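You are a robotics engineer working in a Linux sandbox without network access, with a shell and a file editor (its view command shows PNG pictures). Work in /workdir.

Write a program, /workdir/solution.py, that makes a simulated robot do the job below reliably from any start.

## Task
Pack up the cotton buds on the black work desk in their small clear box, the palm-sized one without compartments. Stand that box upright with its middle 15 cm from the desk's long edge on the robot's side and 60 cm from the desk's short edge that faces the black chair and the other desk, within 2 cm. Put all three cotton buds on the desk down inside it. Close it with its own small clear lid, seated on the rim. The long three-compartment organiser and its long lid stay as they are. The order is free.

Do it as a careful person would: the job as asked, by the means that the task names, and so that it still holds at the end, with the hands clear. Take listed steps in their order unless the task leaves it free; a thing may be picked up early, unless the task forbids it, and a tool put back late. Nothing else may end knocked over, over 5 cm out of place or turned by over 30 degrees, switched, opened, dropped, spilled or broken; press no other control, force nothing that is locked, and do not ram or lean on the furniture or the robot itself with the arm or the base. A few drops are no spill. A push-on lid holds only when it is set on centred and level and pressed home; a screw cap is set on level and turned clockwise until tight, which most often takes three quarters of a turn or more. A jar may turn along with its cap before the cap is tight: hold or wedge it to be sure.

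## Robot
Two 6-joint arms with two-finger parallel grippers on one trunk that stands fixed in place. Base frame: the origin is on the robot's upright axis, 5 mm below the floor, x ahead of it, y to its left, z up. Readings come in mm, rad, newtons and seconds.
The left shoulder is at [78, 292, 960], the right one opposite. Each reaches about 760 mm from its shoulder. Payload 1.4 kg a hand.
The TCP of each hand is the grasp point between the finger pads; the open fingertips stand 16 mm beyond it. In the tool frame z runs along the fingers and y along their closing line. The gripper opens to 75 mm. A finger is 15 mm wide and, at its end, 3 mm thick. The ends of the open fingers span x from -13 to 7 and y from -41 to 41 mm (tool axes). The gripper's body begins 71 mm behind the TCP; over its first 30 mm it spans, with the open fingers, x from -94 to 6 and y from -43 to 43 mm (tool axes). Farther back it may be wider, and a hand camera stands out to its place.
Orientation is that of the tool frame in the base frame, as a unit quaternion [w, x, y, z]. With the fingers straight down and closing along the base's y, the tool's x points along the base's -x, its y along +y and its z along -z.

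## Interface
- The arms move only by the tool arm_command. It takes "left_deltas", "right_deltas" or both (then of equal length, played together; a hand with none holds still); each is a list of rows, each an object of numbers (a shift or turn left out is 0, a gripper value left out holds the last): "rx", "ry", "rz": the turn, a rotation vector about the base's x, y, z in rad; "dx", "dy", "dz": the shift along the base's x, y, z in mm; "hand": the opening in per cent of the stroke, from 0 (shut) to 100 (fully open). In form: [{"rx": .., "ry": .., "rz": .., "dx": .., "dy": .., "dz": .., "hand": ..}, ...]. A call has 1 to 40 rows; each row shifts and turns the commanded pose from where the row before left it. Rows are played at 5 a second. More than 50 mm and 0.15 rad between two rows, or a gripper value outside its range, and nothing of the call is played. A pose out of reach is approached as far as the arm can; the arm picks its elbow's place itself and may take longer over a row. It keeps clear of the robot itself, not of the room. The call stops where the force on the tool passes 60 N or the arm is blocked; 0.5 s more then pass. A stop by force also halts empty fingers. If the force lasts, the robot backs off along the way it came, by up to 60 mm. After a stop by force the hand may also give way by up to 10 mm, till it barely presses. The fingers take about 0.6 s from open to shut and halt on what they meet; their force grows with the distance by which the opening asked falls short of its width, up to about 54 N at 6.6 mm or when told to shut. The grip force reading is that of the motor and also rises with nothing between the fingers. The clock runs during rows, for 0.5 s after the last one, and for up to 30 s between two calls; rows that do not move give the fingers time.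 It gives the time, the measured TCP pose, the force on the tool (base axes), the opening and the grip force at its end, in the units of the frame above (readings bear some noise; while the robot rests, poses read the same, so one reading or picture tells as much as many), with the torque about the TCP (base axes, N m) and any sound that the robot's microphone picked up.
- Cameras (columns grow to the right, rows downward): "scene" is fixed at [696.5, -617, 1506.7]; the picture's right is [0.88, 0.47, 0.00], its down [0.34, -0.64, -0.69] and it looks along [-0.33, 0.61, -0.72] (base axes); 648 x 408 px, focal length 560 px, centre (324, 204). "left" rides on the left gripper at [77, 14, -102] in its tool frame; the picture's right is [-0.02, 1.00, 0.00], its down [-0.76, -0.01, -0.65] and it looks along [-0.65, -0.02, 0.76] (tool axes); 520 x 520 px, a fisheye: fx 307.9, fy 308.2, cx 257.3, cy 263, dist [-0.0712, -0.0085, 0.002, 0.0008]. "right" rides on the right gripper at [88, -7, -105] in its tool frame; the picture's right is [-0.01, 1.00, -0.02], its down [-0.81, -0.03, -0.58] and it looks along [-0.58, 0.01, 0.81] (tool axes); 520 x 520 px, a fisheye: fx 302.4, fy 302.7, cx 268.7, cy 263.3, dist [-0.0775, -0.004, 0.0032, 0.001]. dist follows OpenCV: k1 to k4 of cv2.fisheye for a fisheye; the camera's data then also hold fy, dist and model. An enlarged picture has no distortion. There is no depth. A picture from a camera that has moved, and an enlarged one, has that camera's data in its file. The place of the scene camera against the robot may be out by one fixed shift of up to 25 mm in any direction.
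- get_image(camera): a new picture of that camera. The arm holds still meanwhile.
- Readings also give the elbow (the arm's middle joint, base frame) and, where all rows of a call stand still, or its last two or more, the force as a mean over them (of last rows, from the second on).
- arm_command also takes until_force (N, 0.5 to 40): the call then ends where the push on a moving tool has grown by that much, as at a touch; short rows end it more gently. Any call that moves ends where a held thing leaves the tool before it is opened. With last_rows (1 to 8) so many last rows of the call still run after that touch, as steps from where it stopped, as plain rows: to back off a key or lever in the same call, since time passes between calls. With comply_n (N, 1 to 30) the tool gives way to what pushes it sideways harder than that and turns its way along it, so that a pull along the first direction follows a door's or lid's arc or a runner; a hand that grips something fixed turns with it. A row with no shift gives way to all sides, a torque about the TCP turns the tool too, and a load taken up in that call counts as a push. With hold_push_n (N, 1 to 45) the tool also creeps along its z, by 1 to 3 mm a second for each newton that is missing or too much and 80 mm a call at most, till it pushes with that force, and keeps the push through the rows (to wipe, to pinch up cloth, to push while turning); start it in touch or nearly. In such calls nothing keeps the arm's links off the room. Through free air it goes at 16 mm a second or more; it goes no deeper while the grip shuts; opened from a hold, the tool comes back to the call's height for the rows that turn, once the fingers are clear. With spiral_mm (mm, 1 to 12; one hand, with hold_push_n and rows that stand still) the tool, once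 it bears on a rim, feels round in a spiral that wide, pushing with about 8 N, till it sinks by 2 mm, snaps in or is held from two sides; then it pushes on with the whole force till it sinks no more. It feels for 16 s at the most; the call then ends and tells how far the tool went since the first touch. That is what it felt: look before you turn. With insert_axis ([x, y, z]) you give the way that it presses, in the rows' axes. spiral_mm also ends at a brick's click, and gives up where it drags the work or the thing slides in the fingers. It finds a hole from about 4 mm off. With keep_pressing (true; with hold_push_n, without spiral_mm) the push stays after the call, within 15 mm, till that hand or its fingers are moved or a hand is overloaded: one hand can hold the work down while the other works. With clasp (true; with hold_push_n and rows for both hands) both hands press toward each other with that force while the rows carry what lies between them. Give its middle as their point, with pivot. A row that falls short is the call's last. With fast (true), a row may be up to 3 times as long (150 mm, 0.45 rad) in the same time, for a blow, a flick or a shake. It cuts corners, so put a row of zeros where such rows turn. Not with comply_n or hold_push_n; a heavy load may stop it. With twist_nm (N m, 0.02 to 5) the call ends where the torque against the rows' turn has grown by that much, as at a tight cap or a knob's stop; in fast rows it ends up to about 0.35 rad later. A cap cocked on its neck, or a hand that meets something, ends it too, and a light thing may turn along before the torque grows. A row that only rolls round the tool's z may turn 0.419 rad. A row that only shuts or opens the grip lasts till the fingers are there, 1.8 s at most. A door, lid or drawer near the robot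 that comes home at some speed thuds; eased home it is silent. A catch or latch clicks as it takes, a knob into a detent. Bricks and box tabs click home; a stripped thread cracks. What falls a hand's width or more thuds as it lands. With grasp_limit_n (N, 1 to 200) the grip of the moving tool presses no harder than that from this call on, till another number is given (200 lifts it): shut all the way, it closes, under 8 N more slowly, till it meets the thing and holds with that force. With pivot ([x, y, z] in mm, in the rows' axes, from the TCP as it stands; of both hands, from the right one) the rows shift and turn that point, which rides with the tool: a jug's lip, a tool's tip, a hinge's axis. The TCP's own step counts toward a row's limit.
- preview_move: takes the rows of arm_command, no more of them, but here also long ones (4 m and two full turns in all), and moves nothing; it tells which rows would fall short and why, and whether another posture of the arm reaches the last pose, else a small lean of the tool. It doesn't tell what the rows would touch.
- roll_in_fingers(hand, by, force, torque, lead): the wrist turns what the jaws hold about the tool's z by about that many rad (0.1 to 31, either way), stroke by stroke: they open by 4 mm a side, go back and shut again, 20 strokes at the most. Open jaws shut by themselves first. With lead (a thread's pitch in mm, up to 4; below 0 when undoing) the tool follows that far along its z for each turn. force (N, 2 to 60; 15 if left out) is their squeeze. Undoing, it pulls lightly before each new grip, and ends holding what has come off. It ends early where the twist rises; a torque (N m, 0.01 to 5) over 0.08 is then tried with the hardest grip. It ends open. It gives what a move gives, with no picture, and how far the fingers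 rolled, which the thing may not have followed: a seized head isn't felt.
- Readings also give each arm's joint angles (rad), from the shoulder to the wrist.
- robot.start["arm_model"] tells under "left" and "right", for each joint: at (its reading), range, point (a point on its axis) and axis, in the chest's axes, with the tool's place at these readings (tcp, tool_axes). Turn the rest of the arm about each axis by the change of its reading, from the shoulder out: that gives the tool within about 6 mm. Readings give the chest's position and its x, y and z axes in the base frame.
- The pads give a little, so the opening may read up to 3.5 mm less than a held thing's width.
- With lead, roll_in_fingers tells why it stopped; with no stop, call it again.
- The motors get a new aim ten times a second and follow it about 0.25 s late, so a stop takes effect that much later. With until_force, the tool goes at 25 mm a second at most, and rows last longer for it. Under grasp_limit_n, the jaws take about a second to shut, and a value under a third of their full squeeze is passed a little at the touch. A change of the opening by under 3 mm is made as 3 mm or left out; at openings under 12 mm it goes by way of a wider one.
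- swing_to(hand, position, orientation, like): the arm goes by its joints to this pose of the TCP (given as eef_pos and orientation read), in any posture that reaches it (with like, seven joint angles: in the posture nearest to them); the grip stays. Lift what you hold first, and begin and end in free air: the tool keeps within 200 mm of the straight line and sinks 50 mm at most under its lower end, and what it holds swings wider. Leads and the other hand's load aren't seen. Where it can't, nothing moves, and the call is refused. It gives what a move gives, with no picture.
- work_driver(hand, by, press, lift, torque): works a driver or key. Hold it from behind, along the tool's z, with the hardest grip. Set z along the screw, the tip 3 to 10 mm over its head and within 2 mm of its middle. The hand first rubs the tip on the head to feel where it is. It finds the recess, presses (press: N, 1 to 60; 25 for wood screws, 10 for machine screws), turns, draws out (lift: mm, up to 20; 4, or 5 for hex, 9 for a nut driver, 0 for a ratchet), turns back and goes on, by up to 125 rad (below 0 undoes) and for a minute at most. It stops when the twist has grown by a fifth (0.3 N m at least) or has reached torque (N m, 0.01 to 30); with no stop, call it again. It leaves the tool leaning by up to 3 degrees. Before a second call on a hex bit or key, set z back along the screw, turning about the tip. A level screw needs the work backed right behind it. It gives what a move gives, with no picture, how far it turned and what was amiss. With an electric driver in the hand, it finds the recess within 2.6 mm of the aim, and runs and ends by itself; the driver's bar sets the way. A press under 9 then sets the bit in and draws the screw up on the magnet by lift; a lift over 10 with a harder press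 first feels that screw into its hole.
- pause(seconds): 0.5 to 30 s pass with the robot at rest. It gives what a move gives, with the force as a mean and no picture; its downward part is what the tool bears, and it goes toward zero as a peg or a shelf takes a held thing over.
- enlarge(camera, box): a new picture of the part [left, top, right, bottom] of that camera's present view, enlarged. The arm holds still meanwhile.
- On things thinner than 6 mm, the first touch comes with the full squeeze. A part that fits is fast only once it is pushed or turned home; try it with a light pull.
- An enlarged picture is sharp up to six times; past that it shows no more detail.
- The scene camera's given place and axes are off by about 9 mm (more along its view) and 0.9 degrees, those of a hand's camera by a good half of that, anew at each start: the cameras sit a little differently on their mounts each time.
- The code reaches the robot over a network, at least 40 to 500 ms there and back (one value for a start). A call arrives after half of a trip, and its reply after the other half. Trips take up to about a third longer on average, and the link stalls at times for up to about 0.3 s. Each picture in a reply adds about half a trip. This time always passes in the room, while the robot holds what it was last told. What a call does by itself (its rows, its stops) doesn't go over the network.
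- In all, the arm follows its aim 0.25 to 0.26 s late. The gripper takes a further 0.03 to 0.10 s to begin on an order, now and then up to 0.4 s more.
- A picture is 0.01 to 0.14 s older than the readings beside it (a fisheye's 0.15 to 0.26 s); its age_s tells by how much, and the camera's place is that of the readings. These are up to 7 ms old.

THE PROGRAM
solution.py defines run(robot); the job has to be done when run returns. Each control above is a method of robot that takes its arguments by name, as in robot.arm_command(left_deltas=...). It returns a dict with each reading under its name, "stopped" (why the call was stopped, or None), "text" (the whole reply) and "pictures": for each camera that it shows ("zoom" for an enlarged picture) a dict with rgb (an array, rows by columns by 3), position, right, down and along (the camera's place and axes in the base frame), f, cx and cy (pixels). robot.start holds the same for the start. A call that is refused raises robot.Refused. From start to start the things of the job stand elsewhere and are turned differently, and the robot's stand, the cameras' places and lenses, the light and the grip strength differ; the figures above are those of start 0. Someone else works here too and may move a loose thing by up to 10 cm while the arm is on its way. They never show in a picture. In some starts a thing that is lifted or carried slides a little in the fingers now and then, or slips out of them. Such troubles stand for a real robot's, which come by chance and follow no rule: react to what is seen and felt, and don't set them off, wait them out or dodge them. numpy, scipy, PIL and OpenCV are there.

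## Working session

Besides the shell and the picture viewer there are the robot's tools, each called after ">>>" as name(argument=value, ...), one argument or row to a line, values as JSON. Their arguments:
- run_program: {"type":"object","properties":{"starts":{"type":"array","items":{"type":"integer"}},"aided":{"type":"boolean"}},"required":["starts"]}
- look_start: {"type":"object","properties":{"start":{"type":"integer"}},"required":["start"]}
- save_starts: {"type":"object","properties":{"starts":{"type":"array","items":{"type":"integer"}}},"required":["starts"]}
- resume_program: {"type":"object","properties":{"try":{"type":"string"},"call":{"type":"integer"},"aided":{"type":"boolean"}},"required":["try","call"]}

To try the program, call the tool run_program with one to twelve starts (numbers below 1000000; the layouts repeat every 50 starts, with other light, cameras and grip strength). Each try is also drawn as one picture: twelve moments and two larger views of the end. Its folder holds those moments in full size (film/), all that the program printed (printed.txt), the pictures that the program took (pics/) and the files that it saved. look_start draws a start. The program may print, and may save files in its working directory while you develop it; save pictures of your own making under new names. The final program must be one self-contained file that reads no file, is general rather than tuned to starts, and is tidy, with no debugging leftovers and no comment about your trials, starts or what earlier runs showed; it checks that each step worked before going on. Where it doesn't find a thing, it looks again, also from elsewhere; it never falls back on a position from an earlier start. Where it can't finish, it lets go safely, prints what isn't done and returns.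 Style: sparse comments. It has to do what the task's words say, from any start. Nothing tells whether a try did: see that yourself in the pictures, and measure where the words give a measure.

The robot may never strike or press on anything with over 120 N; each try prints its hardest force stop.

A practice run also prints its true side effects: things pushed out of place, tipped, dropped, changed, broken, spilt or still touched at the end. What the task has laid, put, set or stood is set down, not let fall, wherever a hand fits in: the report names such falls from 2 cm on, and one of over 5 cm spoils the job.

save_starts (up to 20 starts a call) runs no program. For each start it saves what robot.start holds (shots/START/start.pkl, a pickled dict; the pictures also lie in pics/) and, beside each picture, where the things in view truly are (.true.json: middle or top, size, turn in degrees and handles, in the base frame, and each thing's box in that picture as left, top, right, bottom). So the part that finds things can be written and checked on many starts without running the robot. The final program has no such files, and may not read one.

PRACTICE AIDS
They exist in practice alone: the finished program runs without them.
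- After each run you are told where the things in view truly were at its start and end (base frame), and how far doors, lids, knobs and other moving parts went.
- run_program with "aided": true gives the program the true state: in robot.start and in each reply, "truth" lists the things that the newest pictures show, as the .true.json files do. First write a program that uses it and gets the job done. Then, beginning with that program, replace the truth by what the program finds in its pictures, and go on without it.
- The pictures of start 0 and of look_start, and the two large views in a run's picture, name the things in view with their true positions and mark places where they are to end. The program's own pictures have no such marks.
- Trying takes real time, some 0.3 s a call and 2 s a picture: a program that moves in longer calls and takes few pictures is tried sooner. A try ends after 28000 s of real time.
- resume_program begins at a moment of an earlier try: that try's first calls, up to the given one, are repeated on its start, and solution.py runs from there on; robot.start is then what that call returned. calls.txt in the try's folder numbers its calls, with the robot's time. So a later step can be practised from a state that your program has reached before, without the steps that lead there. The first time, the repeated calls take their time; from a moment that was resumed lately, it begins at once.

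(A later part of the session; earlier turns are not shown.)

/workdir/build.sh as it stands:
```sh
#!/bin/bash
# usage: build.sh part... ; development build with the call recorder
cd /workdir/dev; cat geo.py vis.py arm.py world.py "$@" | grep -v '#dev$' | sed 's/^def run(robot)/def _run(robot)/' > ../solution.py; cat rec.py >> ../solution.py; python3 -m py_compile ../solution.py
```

```bash
cd /workdir && cat dev/vis.py; cat dev/x.py dev/rec.py; ls tmp | head -100
```

```text
from geo import *  #dev


def camera_frame(pic):
    u, _, vt = np.linalg.svd(np.column_stack([pic['right'], pic['down'], pic['along']]))
    return frame(u @ vt, pic['position'])


class View:
    """A picture and the pose T of the camera that took it."""

    def __init__(self, pic, T):
        self.pic, self.T = pic, T
        self.rgb = np.asarray(pic['rgb'], np.float32)
        self.grey = self.rgb.mean(axis=2)
        self.fisheye = pic.get('model') == 'fisheye'
        self.focal = np.array([pic['f'], pic.get('fy', pic['f'])])
        self.centre = np.array([pic['cx'], pic['cy']])

    @property
    def eye(self):
        return self.T[:3, 3]

    def _bend(self, angle):
        return angle * np.polyval(list(self.pic['dist'][::-1]) + [1], angle ** 2)

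    def project(self, P):
        c = (np.asarray(P, float) - self.eye) @ self.T[:3, :3]
        xy, z = c[..., :2], c[..., 2:]
        if self.fisheye:
            r = np.linalg.norm(xy, axis=-1, keepdims=True) + 1e-9
            xy = xy / r * self._bend(np.minimum(np.arctan2(r, z), 1.4))
        else:
            xy = xy / np.maximum(z, 1e-3)
        return xy * self.focal + self.centre

    def rays(self, uv):
        xy = (np.asarray(uv, float) - self.centre) / self.focal
        r = np.linalg.norm(xy, axis=-1, keepdims=True) + 1e-9
        angles = np.linspace(0, 1.4, 400)
        a = np.interp(r, self._bend(angles), angles) if self.fisheye else np.arctan(r)
        return np.concatenate([xy / r * np.sin(a), np.cos(a)], axis=-1) @ self.T[:3, :3].T

    def inside(self, uv, margin=2):
        h, w = self.grey.shape
        ok = np.all((uv >= margin) & (uv <= np.array([w, h]) - 1 - margin), axis=-1)
        if self.fisheye:
            ok &= np.linalg.norm((uv - self.centre) / self.focal, axis=-1) < 0.9
        return ok

    def pixel_mm(self, P):
        return np.linalg.norm(P - self.eye) / self.focal[0]

    def sample(self, P, image, blur_mm=0.):
        """Picture values at a 2-D grid of points, and which of them are in sight."""
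        uv = self.project(P)
        sigma = blur_mm / self.pixel_mm(P.reshape(-1, 3).mean(axis=0))
        if sigma > 0.5:
            image = cv2.GaussianBlur(image, (0, 0), sigma)
        pix = np.clip(uv, -9, 9999).astype(np.float32)
        values = cv2.remap(image, pix, None, cv2.INTER_LINEAR, borderMode=cv2.BORDER_REPLICATE)
        return values, self.inside(uv)


def ring(length, width, radius, z):
    points = []
    for k, (sx, sy) in enumerate(((1, 1), (-1, 1), (-1, -1), (1, -1))):
        a = (k + np.linspace(0, 1, 5)) * np.pi / 2
        points.append(np.c_[sx * (length / 2 - radius) + radius * np.cos(a),
                            sy * (width / 2 - radius) + radius * np.sin(a), np.full(5, z)])
    return np.vstack(points)


class Shell:
    """Outer shape of the box or lid: rounded rectangles stacked over the middle of its foot."""

    def __init__(self, name, size, rings):
        self.name, self.size = name, np.array(size, float)
        self.points = np.vstack([ring(*r) for r in rings])
        self.footprint = np.array(list(product(*np.linspace(-self.size[:2], self.size[:2], 7).T / 2, [0])))

    def gap(self, T, points):
        """Level distance from the shell at T to the nearest of the points."""
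        outside = abs(apply(inv(T), points)[:, :2]) - self.size[:2] / 2
        return np.linalg.norm(np.maximum(outside, 0), axis=1).min(initial=999)


BOX = Shell('box', (88, 60, 20), [(85.6, 57.6, 2.8, 0), (88, 60, 4, 1.2), (88, 60, 4, 18.8), (85.6, 57.6, 2.8, 20)])
LID = Shell('lid', (95, 67, 9), [(92.7, 64.9, 4.2, 0), (94.7, 66.9, 5.2, 0.7), (94.7, 66.9, 5.2, 6.3),
                                 (93.1, 65.3, 4.4, 8.2), (89.4, 61.6, 2.5, 9)])


def mate(shell):
    return LID if shell is BOX else BOX


def outline(shell, T, eye, spacing=1.5):
    """Points on the silhouette as seen from eye, with its tangents and outward normals."""
    P = apply(T, shell.points)
    w = unit(P.mean(axis=0) - eye)
    u = unit(np.cross(w, T[:3, 0] + 0.3 * T[:3, 1]))
    rel = (P - eye) @ np.column_stack([u, np.cross(w, u), w])
    hull = P[cv2.convexHull(np.float32(1e3 * rel[:, :2] / rel[:, 2:]), returnPoints=False)[:, 0]]
    hull = np.vstack([hull, hull[:1]])
    arc = np.r_[0, np.cumsum(np.linalg.norm(np.diff(hull, axis=0), axis=1))]
    s = np.arange(spacing / 2, arc[-1], spacing)
    k = np.searchsorted(arc, s) - 1
    tangent = unit(hull[k + 1] - hull[k])
    X = hull[k] + tangent * (s - arc[k])[:, None]
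    normal = unit(np.cross(tangent, X - eye))
    return X, tangent, normal * np.sign(np.sum(normal * (X - P.mean(axis=0)), axis=1))[:, None]


class Map:
    """A picture laid flat on the plane at height z; rows run along y, columns along x."""

    def __init__(self, view, z, lo, hi, step):
        self.view, self.z, self.lo, self.step = view, z, np.array(lo, float), step
        x, y = np.meshgrid(np.arange(lo[0], hi[0], step), np.arange(lo[1], hi[1], step))
        self.P = np.dstack([x, y, np.full_like(x, z, float)])
        self.rgb, self.valid = view.sample(self.P, view.rgb, 0.45 * step)
        self.grey = self.rgb.mean(axis=2)

    def at(self, image, xy):
        pix = ((xy - self.lo) / self.step).astype(np.float32)
        return cv2.remap(image, pix, None, cv2.INTER_LINEAR)


def stroke(length, angle):
    """Kernel that averages along a line through its middle."""
    n = int(length / 2) + 2
    x, y = np.meshgrid(np.arange(-n, n + 1.), np.arange(-n, n + 1.))
    along, across = x * np.cos(angle) + y * np.sin(angle), y * np.cos(angle) - x * np.sin(angle)
    k = np.clip(1 - abs(across), 0, 1) * np.clip(length / 2 - abs(along), 0, 1)
    return np.float32(k / k.sum())


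def peaks(score, radius, count, least):
    rows, cols = np.nonzero((score == ndimage.maximum_filter(score, int(2 * radius) + 1)) & (score > least))
    order = np.argsort(-score[rows, cols])[:count]
    return list(zip(rows[order], cols[order]))


def match_shell(m, shell, count=3, yaws=np.radians(np.arange(0, 180, 3))):
    """Rough poses at which all four sides of the shell lie on edges of the map, best first."""
    level = np.log(cv2.GaussianBlur(m.grey, (0, 0), 0.8) + 15)
    gx, gy = (cv2.Sobel(level, cv2.CV_32F, a, 1 - a, scale=1 / 8) for a in (1, 0))
    known = cv2.erode(np.uint8(m.valid), np.ones((5, 5))) > 0
    strength = np.hypot(gx, gy) + 1e-6
    weight = np.tanh(strength / 0.03)
    eye, xy = m.view.eye, m.P[..., :2]
    lift = (eye[2] - m.z) / (eye[2] - m.z - shell.size[2] + 0.5)
    best, best_yaw = np.zeros_like(gx), np.zeros_like(gx)
    for yaw in yaws:
        sides = []
        for k in range(4):
            a = yaw + k * np.pi / 2
            n = np.array([np.cos(a), np.sin(a)])
            inward = -(gx * n[0] + gy * n[1]) / strength
            edge = np.where(known, weight * inward ** 8 * np.where(inward > 0, 1, 0.4), 0.2).astype(np.float32)
            line = cv2.filter2D(edge, -1, stroke((shell.size[1 - k % 2] - 8) / m.step, a + np.pi / 2))
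            foot = xy + n * (shell.size[k % 2] / 2 - 0.5)
            top = eye[:2] + (foot - eye[:2]) * lift
            sides.append(m.at(line, np.where(((top - foot) @ n > 0)[..., None], top, foot)))
        score = np.prod(np.maximum(sides, 0) + 0.1, axis=0) ** 0.25 - 0.1
        best_yaw[score > best] = yaw
        best = np.maximum(best, score)
    return [(best[p], flat(*m.P[p], best_yaw[p])) for p in peaks(best * m.valid, 12 / m.step, count, 0.25)]


def edge_evidence(view, X, tangent, normal, reach):
    """For each silhouette point: how much each offset along its normal looks like the outermost edge."""
    pixel = view.pixel_mm(X.mean(axis=0))
    sigma = max(0.3, 0.7 * pixel)
    ds = sigma / 3
    s = np.arange(-reach - 1, reach + 4, ds)
    P = X[:, None] + s[:, None] * normal[:, None]
    runs = [view.sample(P + t * tangent[:, None], view.grey, 0.2) for t in np.linspace(-1.2, 1.2, 7)]
    level = np.log(np.mean([r[0] for r in runs], axis=0) + 15)
    seen = runs[3][1][:, abs(s) < reach + 1].all(axis=1)
    rise = -ndimage.gaussian_filter1d(level, 3, axis=1, order=1, mode='nearest') * 7.5
    rise = np.where(rise > 0, rise, -0.5 * rise)
    gap, span = 9, max(3, int(2.5 / ds))
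    beyond = ndimage.maximum_filter1d(rise, span, axis=1, mode='nearest')
    beyond = ndimage.shift(beyond, (0, -gap - span // 2), order=0, mode='nearest')
    crest = rise / (ndimage.maximum_filter1d(rise, 9, axis=1) + 1e-6)
    evidence = np.tanh(rise / 0.06) * crest ** 4 / (1 + (beyond / 0.07) ** 2)
    keep = abs(s) <= reach
    return s[keep], evidence[:, keep], seen


def fit_shell(view, shell, T, spread):
    """Refines the pose T on the silhouette. Returns it with its information matrix and a score in 0..1."""
    prior = np.diag(1 / np.square(spread, dtype=float))
    start, pixel = T, view.pixel_mm(T[:3, 3])
    for width in (2.5, 1.6, 1.0, 0.6, 0.4, 0.3):
        width = max(width, 0.6 * pixel)
        X, tangent, normal = outline(shell, T, view.eye)
        s, evidence, seen = edge_evidence(view, X, tangent, normal, 1 + 2.5 * width)
        n, r = normal @ T[:3, :3], apply(inv(T), X)
        A = np.c_[n, np.cross(r, n)]
        away, step = untwist(inv(start) @ T), np.zeros(6)
        for _ in range(8):
            like = evidence * np.exp(-0.5 * ((s - (A @ step)[:, None]) / width) ** 2)
            support = like.max(axis=1) * seen
            offset = (like ** 2 @ s) / (np.sum(like ** 2, axis=1) + 1e-12)
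            w = support / (8 * width ** 2)
            info = A.T @ (A * w[:, None])
            step = np.linalg.solve(info + prior, A.T @ (w * offset) - prior @ away)
        T = T @ twist(step)
    fit_shell.dbg = X, normal, offset - A @ step, support, seen
    return T, info, support.sum() / max(seen.sum(), 0.7 * len(seen))


def recognise(view, shell, T, reach, slant=0.05):
    """The convincing fits of the shell within reach (mm) of T, best first. A wide reach takes in all turns."""
    half = np.full(2, 65. + reach)
    m = Map(View(view.pic, inv(T) @ view.T), 0, -half, half, 2.)
    yaws = np.radians(np.arange(-90, 90, 3) if reach > 20 else np.arange(-12, 13, 3))
    fits, spread = [], (8, 8, 5, slant, slant, .1)
    for match, S in match_shell(m, shell, 2, yaws) + [(0., np.eye(4))]:
        fit = fit_shell(view, shell, fit_shell(view, shell, T @ S, spread)[0], spread)
        dbg('   fit', match, fit[2])
        if fit[2] + 0.55 * max(0, match - 0.6) > 0.58:
            fits.append(fit)
    return sorted(fits, key=lambda fit: -fit[2])


def shows_rim(view, T):
    """Whether the thin bright line of an open box's rim runs round the box pose T."""
    s, ridges = np.arange(-3.6, 3.7, 0.2), []
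    for k in range(4):
        x, y = np.meshgrid(BOX.size[k % 2] / 2 - 1.2 + s, np.linspace(-0.4, 0.4, 120) * BOX.size[1 - k % 2])
        side = T @ flat(0, 0, BOX.size[2], k * np.pi / 2)
        grey, _ = view.sample(apply(side, np.dstack([x, y, 0 * x])), view.grey, 0.2)
        level = np.log(grey.reshape(6, 20, -1).mean(axis=1) + 15)
        sides = np.maximum(level[:, s < -1.3].mean(axis=1), level[:, s > 1.3].mean(axis=1))
        ridges.append(level[:, abs(s) < 1].max(axis=1) - sides)
    dbg('   rim', np.median(ridges))
    return np.median(ridges) > 0.06


def tells_apart(view, shell, T, score):
    """Whether both its rim and its silhouette say that the thing at T is this shell and not the other."""
    rival, _, rival_score = (recognise(view, mate(shell), T, 10) or [(T, None, 0.)])[0]
    dbg('   rival', rival_score)
    return rival_score < score + 0.02 and shows_rim(view, T if shell is BOX else rival) == (shell is BOX)


def is_speckled(view, T):
    """Whether dark specks cover the flat thing at T, as on a printed sheet or a filled pouch."""
    grid = np.dstack(np.meshgrid(np.arange(-32, 32, .5), np.arange(-20, 20, .5), 0.))
    grey, _ = view.sample(apply(T, grid), view.grey, 0.5)
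    specks = cv2.morphologyEx(np.log(grey + 15), cv2.MORPH_BLACKHAT, np.ones((11, 11)))
    return np.median(specks.reshape(5, 16, 8, 16).max(axis=(1, 3))) > 0.2


BUD_LENGTH, STICK = 73., 48.
BUD_ENDS = np.array([(-BUD_LENGTH / 2, 0, 0), (BUD_LENGTH / 2, 0, 0)])


def match_buds(m, count=6):
    """Rough poses of bright, thin strokes as long as a bud, best first."""
    level = np.log(m.grey + 25)
    width = 2 * int(5 / m.step) + 1
    disc = cv2.getStructuringElement(cv2.MORPH_ELLIPSE, (width, width))
    ridge = np.tanh(cv2.morphologyEx(level, cv2.MORPH_TOPHAT, disc) / 0.6) * m.valid
    xy = m.P[..., :2]
    best, best_yaw = np.zeros_like(ridge), np.zeros_like(ridge)
    for yaw in np.radians(np.arange(0, 180, 3)):
        u = np.array([np.cos(yaw), np.sin(yaw)])
        line = cv2.filter2D(ridge, -1, stroke(14 / m.step, yaw))
        on = np.min([m.at(line, xy + u * s) for s in (-26, -13, 0, 13, 26)], axis=0)
        past = np.mean([m.at(line, xy + u * s) for s in (-52, 52)], axis=0)
        beside = np.mean([m.at(line, xy + u * s + u[::-1] * (-t, t)) for s in (-13, 13) for t in (-6, 6)], axis=0)
        score = on - 0.7 * past - beside
        best_yaw[score > best] = yaw
        best = np.maximum(best, score)
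    return [(best[p], flat(*m.P[p], best_yaw[p])) for p in peaks(best, 12 / m.step, count, 0.12)]


def patch(view, T, s, t):
    """Brightness and warmth of colour on T's plane, at s along its x (columns) and t along its y (rows)."""
    rgb, seen = view.sample(apply(T, np.dstack(np.meshgrid(s, t, 0.))), view.rgb)
    rgb = cv2.GaussianBlur(rgb, (0, 0), 1.5)
    return rgb.mean(axis=2), np.log((rgb[..., 0] + 15) / (rgb[..., 2] + 15)), seen


def over_ground(strip):
    return np.maximum(strip - np.maximum(np.median(strip[:8], axis=0), np.median(strip[-8:], axis=0)), 0)


def run_through(mask, k):
    labels, _ = ndimage.label(ndimage.binary_closing(mask, np.ones(7)))
    return (labels == labels[k]) & (labels > 0)


def fit_bud(view, T):
    """Pose of the bud that lies near T, on T's plane, and a score in 0..1 for its looks."""
    s, t = np.arange(-58, 58, 0.25), np.arange(-7, 7.1, 0.25)
    for _ in range(3):
        grey, warmth, seen = patch(view, T, s, t)
        excess = over_ground(np.sqrt(grey))
        height = excess[abs(t) < 4].max(axis=0)
        typical = np.median(height[abs(s) < 25])
        run = run_through(height > 0.33 * typical, len(s) // 2)
        if typical < 0.6 or run.sum() < 160:
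            return T, 0.
        mass = np.maximum(excess - 0.4 * height, 0)[:, run] + 1e-9
        slope, offset = np.polyfit(s[run], t @ mass / mass.sum(axis=0), 1)
        a, b = s[run][[0, -1]]
        T = T @ flat((a + b) / 2, offset + slope * (a + b) / 2, 0, np.arctan(slope))
    if not seen[len(t) // 2, (s > a - 2) & (s < b + 2)].all():
        return T, 0.
    width, core = excess.sum(axis=0) / (height + 1e-6), warmth[abs(t) < 0.8].mean(axis=0)
    heads, stick = [abs(s - c) < 2.5 for c in (a + 6.5, b - 6.5)], abs(s - (a + b) / 2) < 15
    thicker = min(width[h].mean() for h in heads) / np.median(width[stick])
    paler = np.median(core[stick]) - max(core[h].mean() for h in heads)
    fit_bud.dbg = b - a, thicker, paler, typical
    marks = (1.4 - abs(b - a - BUD_LENGTH - 2) / 12, (thicker - 1) / 0.3, 0.4 + paler / 0.1)
    return T, float(np.prod(np.clip(marks, 0, 1)))


def head_steps(view, T, s):
    """How sharply, at s along T's x, pale cotton turns into darker and warmer wood (above 0) or back (below 0)."""
    grey, warmth, _ = patch(view, T, s, (-0.4, 0., 0.4))
    cues = np.mean([warmth, warmth - np.log(grey + 15) / 2, 0 * grey], axis=1)
    return np.median(ndimage.correlate1d(cues, np.repeat((-1, 1), 12) / 12), axis=0)


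def bud_offset(view, T):
    """How far along T's x a bud's near head lies from where it would at T, or None without a bud."""
    s = np.arange(-46, -9, 0.25)
    steps = head_steps(view, T, s)
    dbg('   stick', steps.max())
    return s[steps.argmax()] + STICK / 2 - 0.8 if steps.max() > 0.07 else None


def wooden_lines(view, T):
    """Yields poses along the thin, wood-coloured lines around T on its plane, strongest first."""
    s, t = np.arange(-38, 38, 0.3), np.arange(-28, 28, 0.3)
    _, warmth, _ = patch(view, T, s, t)
    narrow = cv2.morphologyEx(warmth, cv2.MORPH_TOPHAT, np.ones((25, 25)))
    left = wood = np.dstack(np.meshgrid(s, t))[np.minimum(warmth - np.median(warmth), narrow) > 0.08]
    for _ in range(6):
        votes = []
        for yaw in np.radians(np.arange(-90, 90, 1.5)):
            counts = np.histogram(left @ (-np.sin(yaw), np.cos(yaw)), 260, (-39, 39))[0]
            counts = np.convolve(counts, np.hanning(13) ** 0.5, 'same')
            votes.append((counts.max(), yaw, 0.3 * counts.argmax() - 38.85))
        count, yaw, offset = max(votes)
        if count < 450:
            return
        along, across = rot(UP * yaw)[:2, :2].T
        middle = np.percentile(wood[abs(wood @ across - offset) < 1.5] @ along, (4, 96)).mean()
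        yield T @ flat(*(middle * along + offset * across), 0, yaw)
        left = left[abs(left @ across - offset) > 2]


def buds_around(view, T):
    """The buds around T on its plane, however close together they lie: their ends, and whether both heads show."""
    s, found = np.arange(-42, 42, 0.25), []
    for line in wooden_lines(view, T):
        steps = head_steps(view, line, s)
        a, b = np.argmax(steps * (s < -9)), np.argmin(steps * (s > 9))
        middle, size = (s[a] + s[b]) / 2, (s[b] - s[a]) / STICK
        whole = min(steps[a], -steps[b]) > 0.06 and abs(size - 1) < 0.17
        dbg('   wood', steps[a], steps[b], size)
        if not whole:
            middle, size = s[a] + STICK / 2 if steps[a] > -steps[b] else s[b] - STICK / 2, 1
        if whole or max(steps[a], -steps[b]) > 0.1:
            found.append((apply(line, size * BUD_ENDS + (middle, 0, 0)), whole))
    return found


def spanning(ends):
    """Pose of the bud between the two points."""
    x, y, z = unit(ends[1] - ends[0])
    return flat(*ends.mean(axis=0), np.arctan2(y, x)) @ frame(rot((0, -np.arcsin(z), 0)))


def find_tip(view, near):
    """Pixel of the end of the dark finger that is expected at near (view and near in the tool's frame)."""
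    grey = cv2.GaussianBlur(view.grey, (0, 0), 1.5)
    dark = np.percentile(grey, 4)
    pixel = view.pixel_mm(near)
    size = 2 * int(0.6 / pixel) + 1
    outward = unit(np.diff(view.project([near, near + UP]), axis=0)[0])
    tips = []
    for factor in (1.4, 1.7, 2.0):
        mask = cv2.morphologyEx(np.uint8(grey < dark * factor + 3), cv2.MORPH_OPEN,
                                cv2.getStructuringElement(cv2.MORPH_ELLIPSE, (size, size)))
        labels, count = ndimage.label(mask)
        if not count:
            continue
        pix = np.argwhere(labels == 1 + np.argmax(np.bincount(labels.ravel())[1:]))[:, ::-1]
        reach = pix @ outward
        end = pix[reach > reach.max() - 1 / pixel].mean(axis=0)
        tips.append(end + outward * (reach.max() - end @ outward))
    return np.median(tips, axis=0) if tips else None


def find_edge(m, axis, allowed):
    """Two points on the straight border where, going up the axis (0: x, 1: y), the wood-coloured floor
    gives way to the grey desk. Only the allowed part of the map counts."""
    level = np.log(cv2.GaussianBlur(m.rgb, (0, 0), 0.7) + 4)
    warmth = (level[..., :1] - level[..., 1:]) / (0.1, 0.2)
    warm = np.clip(warmth - np.percentile(warmth[m.valid], 25, axis=0) - 0.4, 0, 1).max(axis=2)
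    warm, valid, allowed, P = (np.moveaxis(a, 1 - axis, 1) for a in (warm, m.valid, allowed, m.P))
    n = int(16 / m.step)
    step = ndimage.correlate1d(warm, np.r_[np.ones(n), -np.ones(n)] / n, axis=1)
    step *= ndimage.minimum_filter1d(valid, 2 * n, axis=1, mode='constant') & allowed
    rows, cols = np.nonzero((step > 0.55) & (step == ndimage.maximum_filter1d(step, 2 * n, axis=1)))
    if len(rows) * m.step < 80:
        return None
    votes = [np.bincount(np.int32((cols - s * rows + 200) / 2)) for s in np.arange(-0.2, 0.2, 0.005)]
    k = np.argmax([v.max() for v in votes])
    line = (0.005 * k - 0.2, 2 * np.argmax(votes[k]) - 199)
    for tolerance in (2.5, 1.5):
        on = abs(cols - np.polyval(line, rows)) < tolerance
        line = np.polyfit(rows[on], cols[on], 1)
    if on.sum() * m.step < 80:
        return None
    ends = np.percentile(rows[on], (10, 90))
    across = np.eye(3)[axis] * m.step
    return np.array([P[int(r), 0] + across * (np.polyval(line, int(r)) - 0.5) for r in ends])
def wrap(a, period=2 * np.pi):
    return (a + period / 2) % period - period / 2


NAMES = {'box': 'cotton bud box', 'lid': 'cotton bud box lid', 'closed box': 'cotton bud box lid'}
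def tpose(name, k=0):
    t = truth(name)[k]
    return flat(*t['centre'][:2], t['foot_top_z'][0], np.radians(t['yaw']))
def show(*names):
    for n in names or ('cotton bud box', 'cotton bud box lid'):
        for t in truth(n): dbg('TRUE', n[7:], t['centre'], t['yaw'], t['tilt'], t['foot_top_z'])
def true_goal():
    t = truth('work desk')[0]; a = np.radians(t['yaw']); u = np.array([np.cos(a), np.sin(a)]); v = np.array([-u[1], u[0]])
    return np.array(t['top'][:2]) + u * (t['size'][0] / 2 - 596.5) - v * (t['size'][1] / 2 - 146)
def err(w, shell):
    if not truth('work desk'): return ''
    if shell is None: return w.goal[:2] - true_goal()
    if not truth(NAMES[shell.name]): return ''
    T = tpose(NAMES[shell.name]); P = w.place(shell.name)
    return np.r_[(P - T)[:3, 3], np.degrees(wrap(yaw_of(P) - yaw_of(T), np.pi))]
def buderr(ends):
    if ends is None or not truth('cotton bud'): return ''
    return min((ends.mean(axis=0)[:2] - t['centre'][:2] for t in truth('cotton bud')), key=np.linalg.norm)
def verdict(job):
    if not truth('work desk'): return
    job.scene.look(); B, Ld = truth('cotton bud box')[0], truth('cotton bud box lid')[0]; T = tpose('cotton bud box')
    n = sum(BOX.gap(T, [t['centre']]) == 0 for t in truth('cotton bud'))
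    print('VERDICT goal', (T[:2, 3] - true_goal()).round(), 'buds', n, 'lid', np.subtract(Ld['centre'], B['centre']), Ld['tilt'], 'setbacks', sum('SETBACK' in l for l in _OUT), 'sets', sum('] ON' in l for l in _OUT), 'presses', sum('] PRESS' in l for l in _OUT))
def rel(job, tag):
    if not truth('work desk'): return
    uv = View(job.scene.lens, job.scene.eye()).project(job.place('lid')[:3, 3])
    job.scene.robot.enlarge(camera='scene', box=np.clip(np.r_[uv - 45, uv + 45], 0, (648, 408) * 2).astype(int).tolist())
    for c in ('left', 'right'):
        if sum('cotton bud box' in t['name'] for t in LOG[-1][2]['truth']) < 2: job.scene.robot.get_image(camera=c)
    B, Ld = truth('cotton bud box')[0], truth('cotton bud box lid')[0]
    dbg('REL', tag, 'box', B['centre'][:2], B['yaw'], 'lid', np.subtract(Ld['centre'], B['centre']), wrap(Ld['yaw'] - B['yaw'], 180), 'tilt', Ld['tilt'], np.subtract(Ld['foot_top_z'], B['foot_top_z'][0]), 'belief', (job.place('lid')[:2, 3] - Ld['centre'][:2]).round())
def state(self, tag, arm):
    if not truth('work desk'): return
    rel(self, tag); B, Ld = truth('cotton bud box')[0], truth('cotton bud box lid')[0]
    d = np.subtract(Ld['centre'], B['centre']); a = np.radians(B['tilt']); R = rot(-UP * yaw_of(arm.facing(tpose('cotton bud box'))))
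    dbg('STATE', tag, B['centre'], 'tilts', B['tilt'], Ld['tilt'], 'foot', B['foot_top_z'][0], 'rel', (rot((0, -a, 0)) @ R @ d).round(1), (R @ arm.force).round(), 'tcp', (R @ arm.reading[:3, 3]).round(), arm.width)


import pickle as _pickle, os as _os
LOG = []
_OUT = []
VIEWS = []
def dbg(*a):
    np.set_printoptions(precision=2, suppress=True, linewidth=200)
    _OUT.append('[%d] ' % (len(LOG) - 1) + ' '.join(str(round(float(v), 2)) if isinstance(v, (float, np.floating)) else str(v) for v in a))
class EndOfLog(BaseException): pass
class Rec:
    def __init__(s, robot, old=()):
        s.r = robot; s.old = old; s.start = old[0][2] if old else robot.start
        s.Refused = robot.Refused if robot else RuntimeError; LOG.append(('start', {}, s.start))
    def __getattr__(s, n):
        def f(**k):
            if len(LOG) < len(s.old):
                m, _, out = s.old[len(LOG)]
                if m != n: dbg('REPLAY DIFFERS', n, m); raise EndOfLog
            elif s.r is None: raise EndOfLog
            else: out = getattr(s.r, n)(**k)
            LOG.append((n, k, out))
            if out.get('stopped'): dbg('STOP', out['stopped'])
            if 'out of reach' in out['text']: dbg('REACH', [l for l in out['text'].split('\n') if 'out of reach' in l][0][:260])
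            return out
        return f
def truth(name):
    for n, k, r in LOG[::-1]:
        t = [t for t in r.get('truth', []) if t['name'] == name]
        if t: return t
    return []
def offline(name):
    del LOG[:], _OUT[:], VIEWS[:]
    try: _run(Rec(None, _pickle.load(open('/workdir/runs/%s/log.pkl' % name, 'rb'))))
    except EndOfLog: pass
    return _OUT
def run(robot):
    old = ()
    if robot.start['t'] > 0.5 and open('/workdir/resume.txt').read().strip():
        name, call = open('/workdir/resume.txt').read().split()
        old = _pickle.load(open('/workdir/runs/%s/log.pkl' % name, 'rb'))[:int(call) + 1]
    try: _run(Rec(robot, old))
    finally:
        _pickle.dump(LOG, open('log.pkl', 'wb')); _pickle.dump(dict(VIEWS), open('views.pkl', 'wb')); open('dbg.txt', 'w').write('\n'.join(_OUT) + '\n')
__pycache__
a.png
b.png
b1.py
ba.py
body.pkl
body.py
c1.txt
c2.txt
cal
chain.sh
cmp.py
cnt.py
dev_old
dr.py
dr2.py
dr3.py
e.py
ed.py
edges
ev2.py
ev3.py
ev_edges.py
f1.py
f2.py
f3.py
feas.py
feat.py
feat0.pkl
feat1.pkl
feat2.py
final_try.py
fine.py
fits.pkl
floor.py
grab_edges.py
h1.txt
hb
hb.pkl
hb1.py
hb2.py
held.pkl
held.py
held2.py
held_a.pkl
idR.npy
idf.py
idf0.pkl
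idf1.pkl
idg.py
idh.py
idset.pkl
idset.py
idv.py
idv2.py
idv3.py
in1.py
in2.py
in3.py
in4.py
ins
job_020.py
job_027.py
job_035.py
job_036.py
judge.py
kin0.py
last.sh
lay.py
lean.py
lean1.py
lean2.py
lidviews.pkl
lie.py
lie0.pkl
lie1.pkl
lie2.py
lie5.py
lie5_0.log
lie5_0.pkl
lie5_1.log
lie5_1.pkl
lie6.py
lie7.py
lies
lm.py
lm2.py
mkcal.py
mkheld.py
mkheld2.py
mkin.py
mklie.py
mkp.py
mont.py
nud.py
outw.py
ov.py
ov0.png
ov12.png
ov18.png
```

View /workdir/runs/135_start1032/film.png

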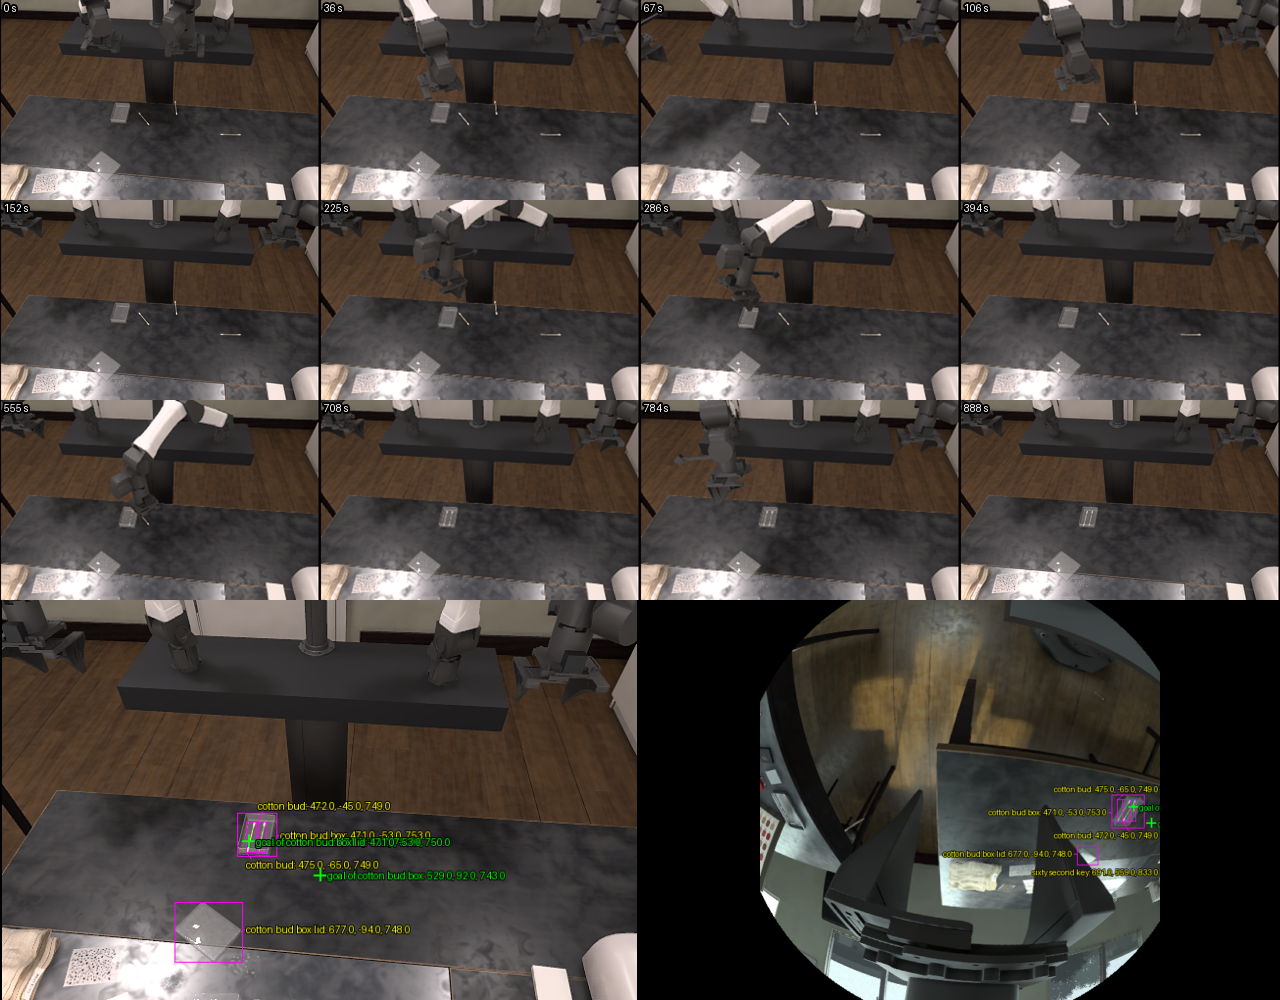

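```bash
cd /workdir && ls runs/135_start1028/pics | tr '\n' ' '; echo; ls runs/135_start1032/pics | grep png | tr '\n' ' '; echo; cat tmp/pm.py; cat tmp/seg.sh; cat tmp/mont.py; cat resume.txt; head -c 700 runs/135_start1028/pics/$(ls runs/135_start1028/pics | grep json | sed -n 40p)
```

```text
000_left.json 000_left.png 000_right.json 000_right.png 000_scene.json 000_scene.png 004_zoom.json 004_zoom.png 005_zoom.json 005_zoom.png 007_zoom.json 007_zoom.png 013_zoom.json 013_zoom.png 014_zoom.json 014_zoom.png 016_zoom.json 016_zoom.png 019_scene.json 019_scene.png 022_zoom.json 022_zoom.png 024_zoom.json 024_zoom.png 028_zoom.json 028_zoom.png 031_zoom.json 031_zoom.png 034_zoom.json 034_zoom.png 037_right.json 037_right.png 039_right.json 039_right.png 042_right.json 042_right.png 047_left.json 047_left.png 050_zoom.json 050_zoom.png 051_scene.json 051_scene.png 054_zoom.json 054_zoom.png 057_zoom.json 057_zoom.png 060_zoom.json 060_zoom.png 063_zoom.json 063_zoom.png 064_zoom.json 064_zoom.png 067_zoom.json 067_zoom.png 068_zoom.json 068_zoom.png 070_zoom.json 070_zoom.png 072_scene.json 072_scene.png 073_zoom.json 073_zoom.png 074_zoom.json 074_zoom.png 075_zoom.json 075_zoom.png 078_zoom.json 078_zoom.png 080_zoom.json 080_zoom.png 095_zoom.json 095_zoom.png 098_zoom.json 098_zoom.png 099_zoom.json 099_zoom.png 103_zoom.json 103_zoom.png 105_zoom.json 105_zoom.png 108_zoom.json 108_zoom.png 110_zoom.json 110_zoom.png 114_right.json 114_right.png 116_zoom.json 116_zoom.png 119_zoom.json 119_zoom.png 121_zoom.json 121_zoom.png 124_right.json 124_right.png 126_zoom.json 126_zoom.png 128_zoom.json 128_zoom.png 131_zoom.json 131_zoom.png 133_zoom.json 133_zoom.png 135_zoom.json 135_zoom.png 138_zoom.json 138_zoom.png 140_zoom.json 140_zoom.png 141_scene.json 141_scene.png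 143_zoom.json 143_zoom.png 145_zoom.json 145_zoom.png 148_zoom.json 148_zoom.png 150_right.json 150_right.png 152_right.json 152_right.png 156_left.json 156_left.png 159_right.json 159_right.png 163_left.json 163_left.png 166_zoom.json 166_zoom.png 169_zoom.json 169_zoom.png 171_zoom.json 171_zoom.png 174_zoom.json 174_zoom.png 177_zoom.json 177_zoom.png 179_zoom.json 179_zoom.png 181_zoom.json 181_zoom.png 183_zoom.json 183_zoom.png 186_zoom.json 186_zoom.png 188_left.json 188_left.png 191_right.json 191_right.png 193_zoom.json 193_zoom.png 196_zoom.json 196_zoom.png 198_zoom.json 198_zoom.png 200_right.json 200_right.png 204_left.json 204_left.png 207_right.json 207_right.png 211_left.json 211_left.png 213_left.json 213_left.png 216_right.json 216_right.png 218_right.json 218_right.png 222_left.json 222_left.png 225_right.json 225_right.png 227_zoom.json 227_zoom.png 230_zoom.json 230_zoom.png 232_zoom.json 232_zoom.png 235_left.json 235_left.png 237_left.json 237_left.png 
000_left.png 000_right.png 000_scene.png 004_zoom.png 005_zoom.png 007_zoom.png 013_zoom.png 014_zoom.png 016_zoom.png 019_scene.png 022_zoom.png 024_zoom.png 027_zoom.png 030_zoom.png 033_zoom.png 036_right.png 038_right.png 041_right.png 046_left.png 049_zoom.png 050_scene.png 053_zoom.png 056_zoom.png 059_zoom.png 062_zoom.png 063_zoom.png 066_zoom.png 068_zoom.png 069_zoom.png 072_zoom.png 073_scene.png 074_zoom.png 075_zoom.png 076_zoom.png 079_zoom.png 081_zoom.png 098_zoom.png 101_zoom.png 102_zoom.png 106_zoom.png 108_zoom.png 111_zoom.png 113_zoom.png 115_zoom.png 133_zoom.png 134_zoom.png 136_left.png 137_zoom.png 138_zoom.png 139_zoom.png 140_zoom.png 142_left.png 143_zoom.png 145_zoom.png 146_zoom.png 147_zoom.png 149_zoom.png 150_scene.png 151_zoom.png 152_zoom.png 153_zoom.png 154_zoom.png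 156_right.png 157_zoom.png 161_left.png 162_zoom.png 163_zoom.png 165_left.png 166_zoom.png 167_zoom.png 168_zoom.png 172_right.png 176_left.png 178_left.png 181_right.png 185_left.png 186_zoom.png 187_zoom.png 188_zoom.png 189_zoom.png 190_zoom.png 192_left.png 193_zoom.png 194_zoom.png 195_zoom.png 196_zoom.png 200_right.png 201_zoom.png 204_left.png 205_zoom.png 209_zoom.png 211_zoom.png 222_zoom.png 224_zoom.png 225_zoom.png 229_zoom.png 231_zoom.png 236_zoom.png 239_zoom.png 240_zoom.png 246_zoom.png 247_zoom.png 249_zoom.png 251_zoom.png 260_zoom.png 262_zoom.png 263_zoom.png 275_zoom.png 276_zoom.png 278_zoom.png 281_zoom.png 283_zoom.png 285_zoom.png 286_zoom.png 288_zoom.png 289_zoom.png 291_left.png 294_left.png 295_zoom.png 296_zoom.png 297_zoom.png 298_zoom.png 299_zoom.png 301_zoom.png 302_scene.png 303_zoom.png 304_zoom.png 305_zoom.png 306_zoom.png 308_right.png 309_zoom.png 312_left.png 313_zoom.png 314_zoom.png 315_zoom.png 317_left.png 318_zoom.png 319_zoom.png 320_zoom.png 321_zoom.png 325_right.png 328_left.png 330_left.png 333_right.png 337_left.png 338_zoom.png 339_zoom.png 340_zoom.png 341_zoom.png 343_left.png 344_zoom.png 345_zoom.png 346_zoom.png 347_zoom.png 350_right.png 351_zoom.png 353_zoom.png 356_left.png 357_zoom.png 358_zoom.png 359_zoom.png 361_left.png 362_zoom.png 363_zoom.png 364_zoom.png 365_zoom.png 366_zoom.png 369_right.png 370_zoom.png 374_left.png 375_zoom.png 377_left.png 378_zoom.png 379_zoom.png 380_zoom.png 383_right.png 386_left.png 387_zoom.png 389_zoom.png 391_left.png 392_zoom.png 393_zoom.png 394_zoom.png 395_zoom.png 
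import sys,glob,os,cv2,numpy as np
run,cols,size=sys.argv[1],int(sys.argv[2]),int(sys.argv[3]); want=list(map(int,sys.argv[4:]))
calls=[l.split() for l in open('runs/%s/calls.txt'%run)]
nums=[int(c[0]) for c in calls if c[3] in('enlarge','get_image')]
files=[f for f in sorted(glob.glob('runs/%s/pics/*.png'%run),key=lambda f:int(os.path.basename(f).split('_')[0])) if not os.path.basename(f).startswith('000')]
print(len(nums),len(files)); M=dict(zip(nums,files)); T=[]
if len(want)==2: want=[n for n in nums if want[0]<=n<=want[1]]
for n in want:
    im=cv2.imread(M[n]); s=size/max(im.shape[:2]); im=cv2.resize(im,None,fx=s,fy=s,interpolation=cv2.INTER_AREA)
    t=np.zeros((size,size,3),np.uint8); t[:im.shape[0],:im.shape[1]]=im[:size,:size]; cv2.putText(t,str(n),(3,16),0,.55,(0,255,255),2); T.append(t)
while len(T)%cols: T.append(T[0]*0)
cv2.imwrite('tmp/a.png',np.vstack([np.hstack(T[i:i+cols]) for i in range(0,len(T),cols)]))
#!/bin/bash
awk -F'[][]' -v a=$2 -v b=$3 '$2>=a && $2<=b' /workdir/runs/$1/dbg.txt | grep -vE "${4:-\] go |misfit|lift|wood}" | sed 's/  */ /g; s/\.0\b//g' | cut -c1-150
import sys, cv2, numpy as np
out=sys.argv[1]; cols=int(sys.argv[2]); ims=[cv2.imread(f) for f in sys.argv[3:]]
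H=max(i.shape[0] for i in ims); W=max(i.shape[1] for i in ims)
ims=[cv2.copyMakeBorder(i,0,H-i.shape[0],0,W-i.shape[1],0) for i in ims]
while len(ims)%cols: ims.append(np.zeros_like(ims[0]))
cv2.imwrite(out,np.vstack([np.hstack(ims[i:i+cols]) for i in range(0,len(ims),cols)]))
{"position": [359.2, -79.8, 950.1], "right": [-0.3654, 0.9192, -0.1467], "down": [0.551, 0.3406, 0.7618], "along": [0.7502, 0.1975, -0.631], "f": 436.2, "cx": 244.0, "cy": 552.9, "age_s": 0.258}
```

```bash
cd /workdir && sed -n 70,110p runs/135_start1032/calls.txt | tr '\n' ';'; python3 tmp/pm.py 135_start1032 4 320 82 104 && cp tmp/a.png tmp/b.png; python3 tmp/pm.py 135_start1028 6 220 56 108
```

```text
70 196.7 s arm_command;71 199.3 s arm_command;72 201.0 s arm_command;73 203.2 s arm_command;74 206.7 s arm_command;75 207.0 s enlarge;76 211.1 s arm_command;77 211.4 s enlarge;78 212.4 s enlarge;79 218.7 s arm_command;80 225.4 s arm_command;81 225.7 s enlarge;82 231.3 s arm_command;83 231.5 s enlarge;84 239.3 s arm_command;85 239.5 s enlarge;86 245.0 s arm_command;87 245.3 s enlarge;88 249.8 s arm_command;89 250.0 s enlarge;90 254.2 s arm_command;91 256.9 s arm_command;92 259.6 s arm_command;93 263.6 s arm_command;94 265.7 s arm_command;95 267.7 s arm_command;96 269.6 s arm_command;97 271.2 s arm_command;98 272.5 s arm_command;99 273.8 s arm_command;100 275.0 s arm_command;101 278.1 s arm_command;102 280.3 s arm_command;103 285.6 s arm_command;104 285.9 s enlarge;105 286.9 s enlarge;106 291.1 s arm_command;107 291.4 s get_image;108 293.5 s enlarge;109 294.1 s enlarge;110 294.6 s enlarge;181 181
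88 88
```

View /workdir/tmp/b.png

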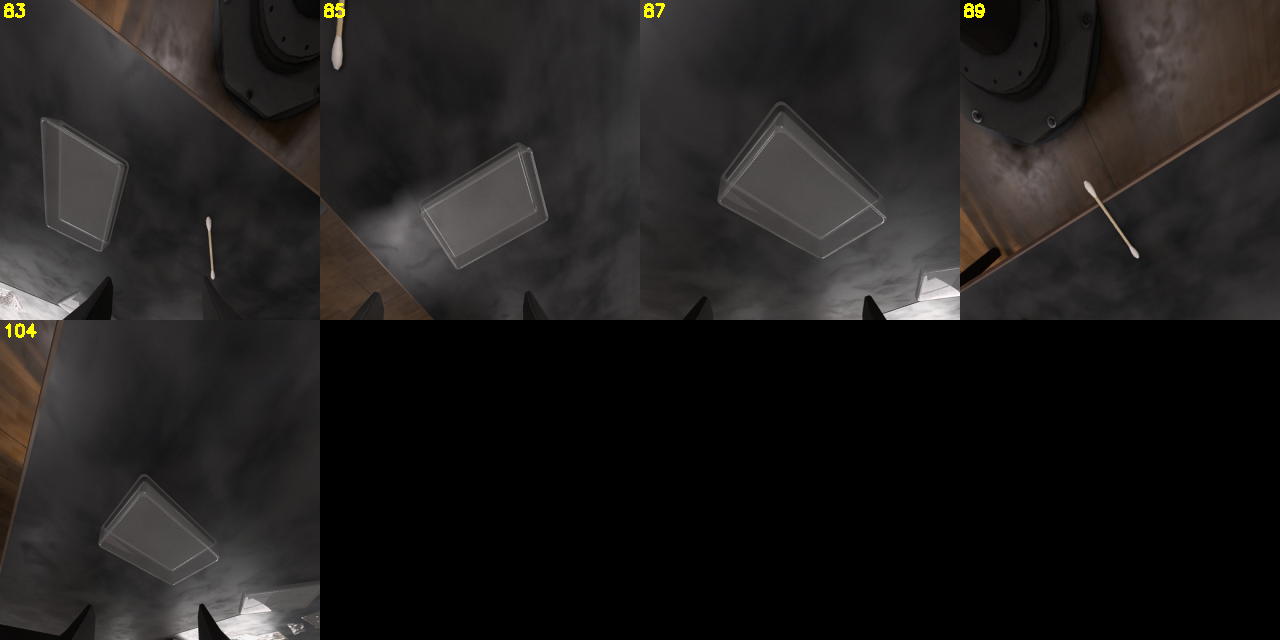

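View /workdir/tmp/a.png

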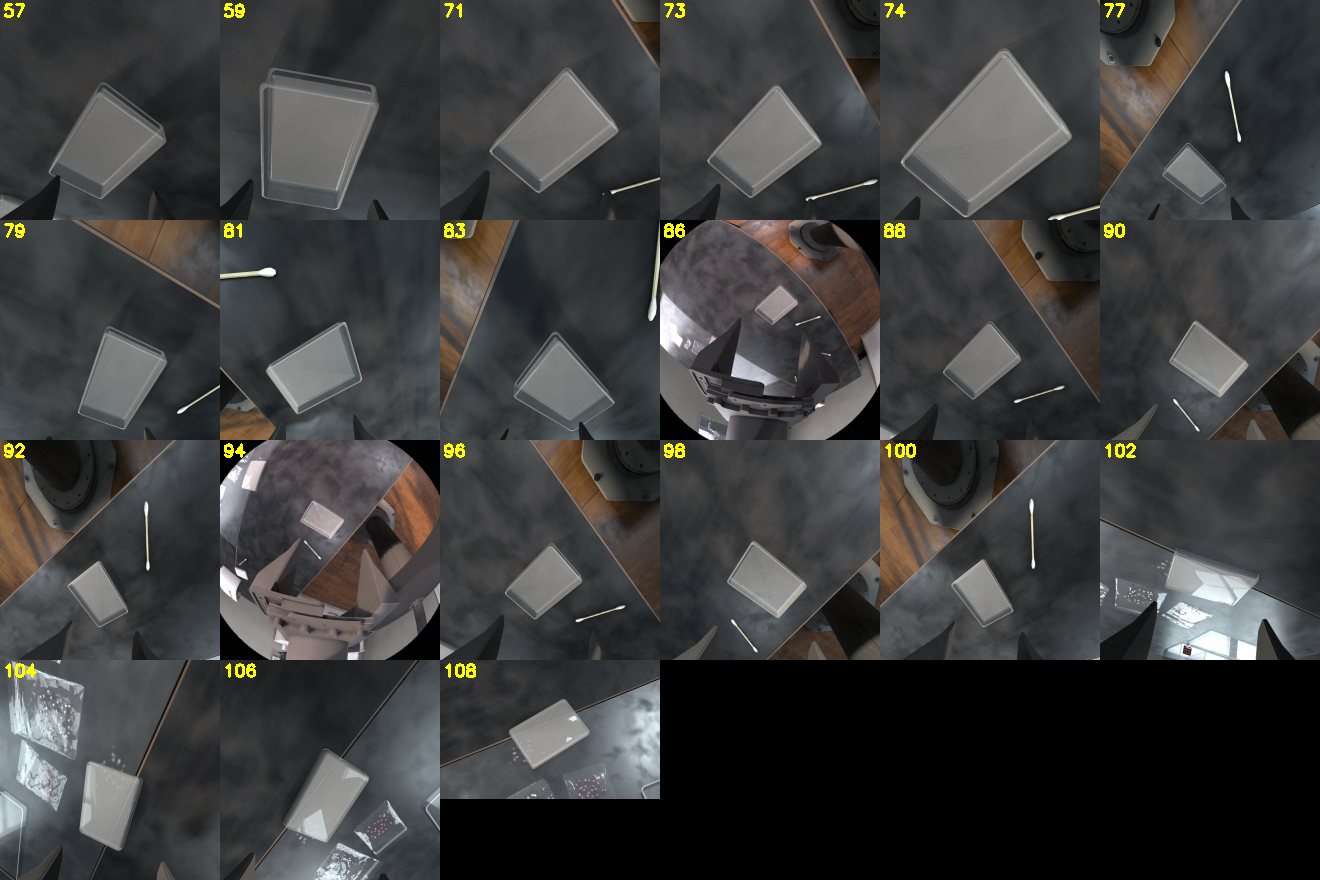

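```bash
cd /workdir && ./build.sh x.py job.py && echo built
```

```text
built
```

>>> run_program(
  starts=[1028,1032],
  aided=true,
)

```text
start 1028: the program ran to its end; ended at 281 s after 121 calls; force stops 0; side effects: none; picture: runs/136_start1028/film.png
truly, at the start (base frame, mm): cotton bud box middle [524.0, -59.0, 769.0], turned 2.0 degrees; work desk top [719.0, 25.0, 759.0], turned -92.0 degrees; cotton bud middle [463.0, 207.0, 761.0], turned 115.0 degrees; cotton bud middle [420.0, 58.0, 761.0], turned -23.0 degrees; cotton bud middle [644.0, 276.0, 761.0], turned -120.0 degrees; cotton bud box lid middle [689.0, -66.0, 764.0], turned -83.0 degrees
truly, at the end (base frame, mm): cotton bud box middle [524.0, -59.0, 769.0], turned 2.0 degrees; work desk top [719.0, 25.0, 759.0], turned -92.0 degrees; cotton bud middle [463.0, 207.0, 761.0], turned 115.0 degrees; cotton bud middle [420.0, 58.0, 761.0], turned -23.0 degrees; cotton bud middle [644.0, 276.0, 761.0], turned -120.0 degrees; cotton bud box lid middle [689.0, -66.0, 764.0], turned -83.0 degrees; practice tile middle [650.0, 360.0, 764.0], turned 20.0 degrees; sixty second key middle [698.0, 480.0, 849.0], slid to -0.0 (shut 0.0, open 2.0)
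truly, parts that move: sixty second key slides from 0 (shut) to 2 (open) mm: -0 at the start, -0 to -0 on the way, -0 at the end; thirty second key slides from 0 (shut) to 2 (open) mm: -0 at the start, -0 to -0 on the way, -0 at the end
Stopped, as the box was moved. Not done: finding the box, its lid and its place; putting the buds in; closing the box; standing the box at its place
VERDICT goal [ 15. -81.] buds 0 lid [165.  -7.  -5.] 0 setbacks 4 sets 0 presses 0

start 1032: the program ran to its end; ended at 803 s after 300 calls; force stops 0; side effects: none; picture: runs/136_start1032/film.png
truly, at the start (base frame, mm): cotton bud box middle [453.0, -89.0, 753.0], turned 1.0 degrees; work desk top [739.0, 105.0, 743.0], turned -89.0 degrees; cotton bud middle [396.0, 123.0, 745.0], turned 9.0 degrees; cotton bud middle [466.0, 5.0, 745.0], turned -138.0 degrees; cotton bud middle [506.0, 331.0, 745.0], turned 95.0 degrees; cotton bud box lid middle [677.0, -94.0, 748.0], turned 60.0 degrees
truly, at the end (base frame, mm): cotton bud box middle [531.0, 87.0, 753.0], turned -6.0 degrees; work desk top [739.0, 105.0, 743.0], turned -89.0 degrees; cotton bud middle [527.0, 91.0, 749.0], turned -5.0 degrees; cotton bud middle [526.0, 80.0, 749.0], turned 175.0 degrees; cotton bud middle [525.0, 64.0, 749.0], turned -5.0 degrees; cotton bud box lid middle [531.0, 87.0, 763.0], turned -6.0 degrees; sixty second key middle [691.0, 559.0, 833.0], slid to -0.0 (shut 0.0, open 2.0)
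truly, parts that move: sixty second key slides from 0 (shut) to 2 (open) mm: -0 at the start, -0 to -0 on the way, -0 at the end; thirty second key slides from 0 (shut) to 2 (open) mm: -0 at the start, -0 to -0 on the way, -0 at the end
VERDICT goal [ 2. -4.] buds 3 lid [ 0.  0. 10.] 0 setbacks 1 sets 1 presses 1
```

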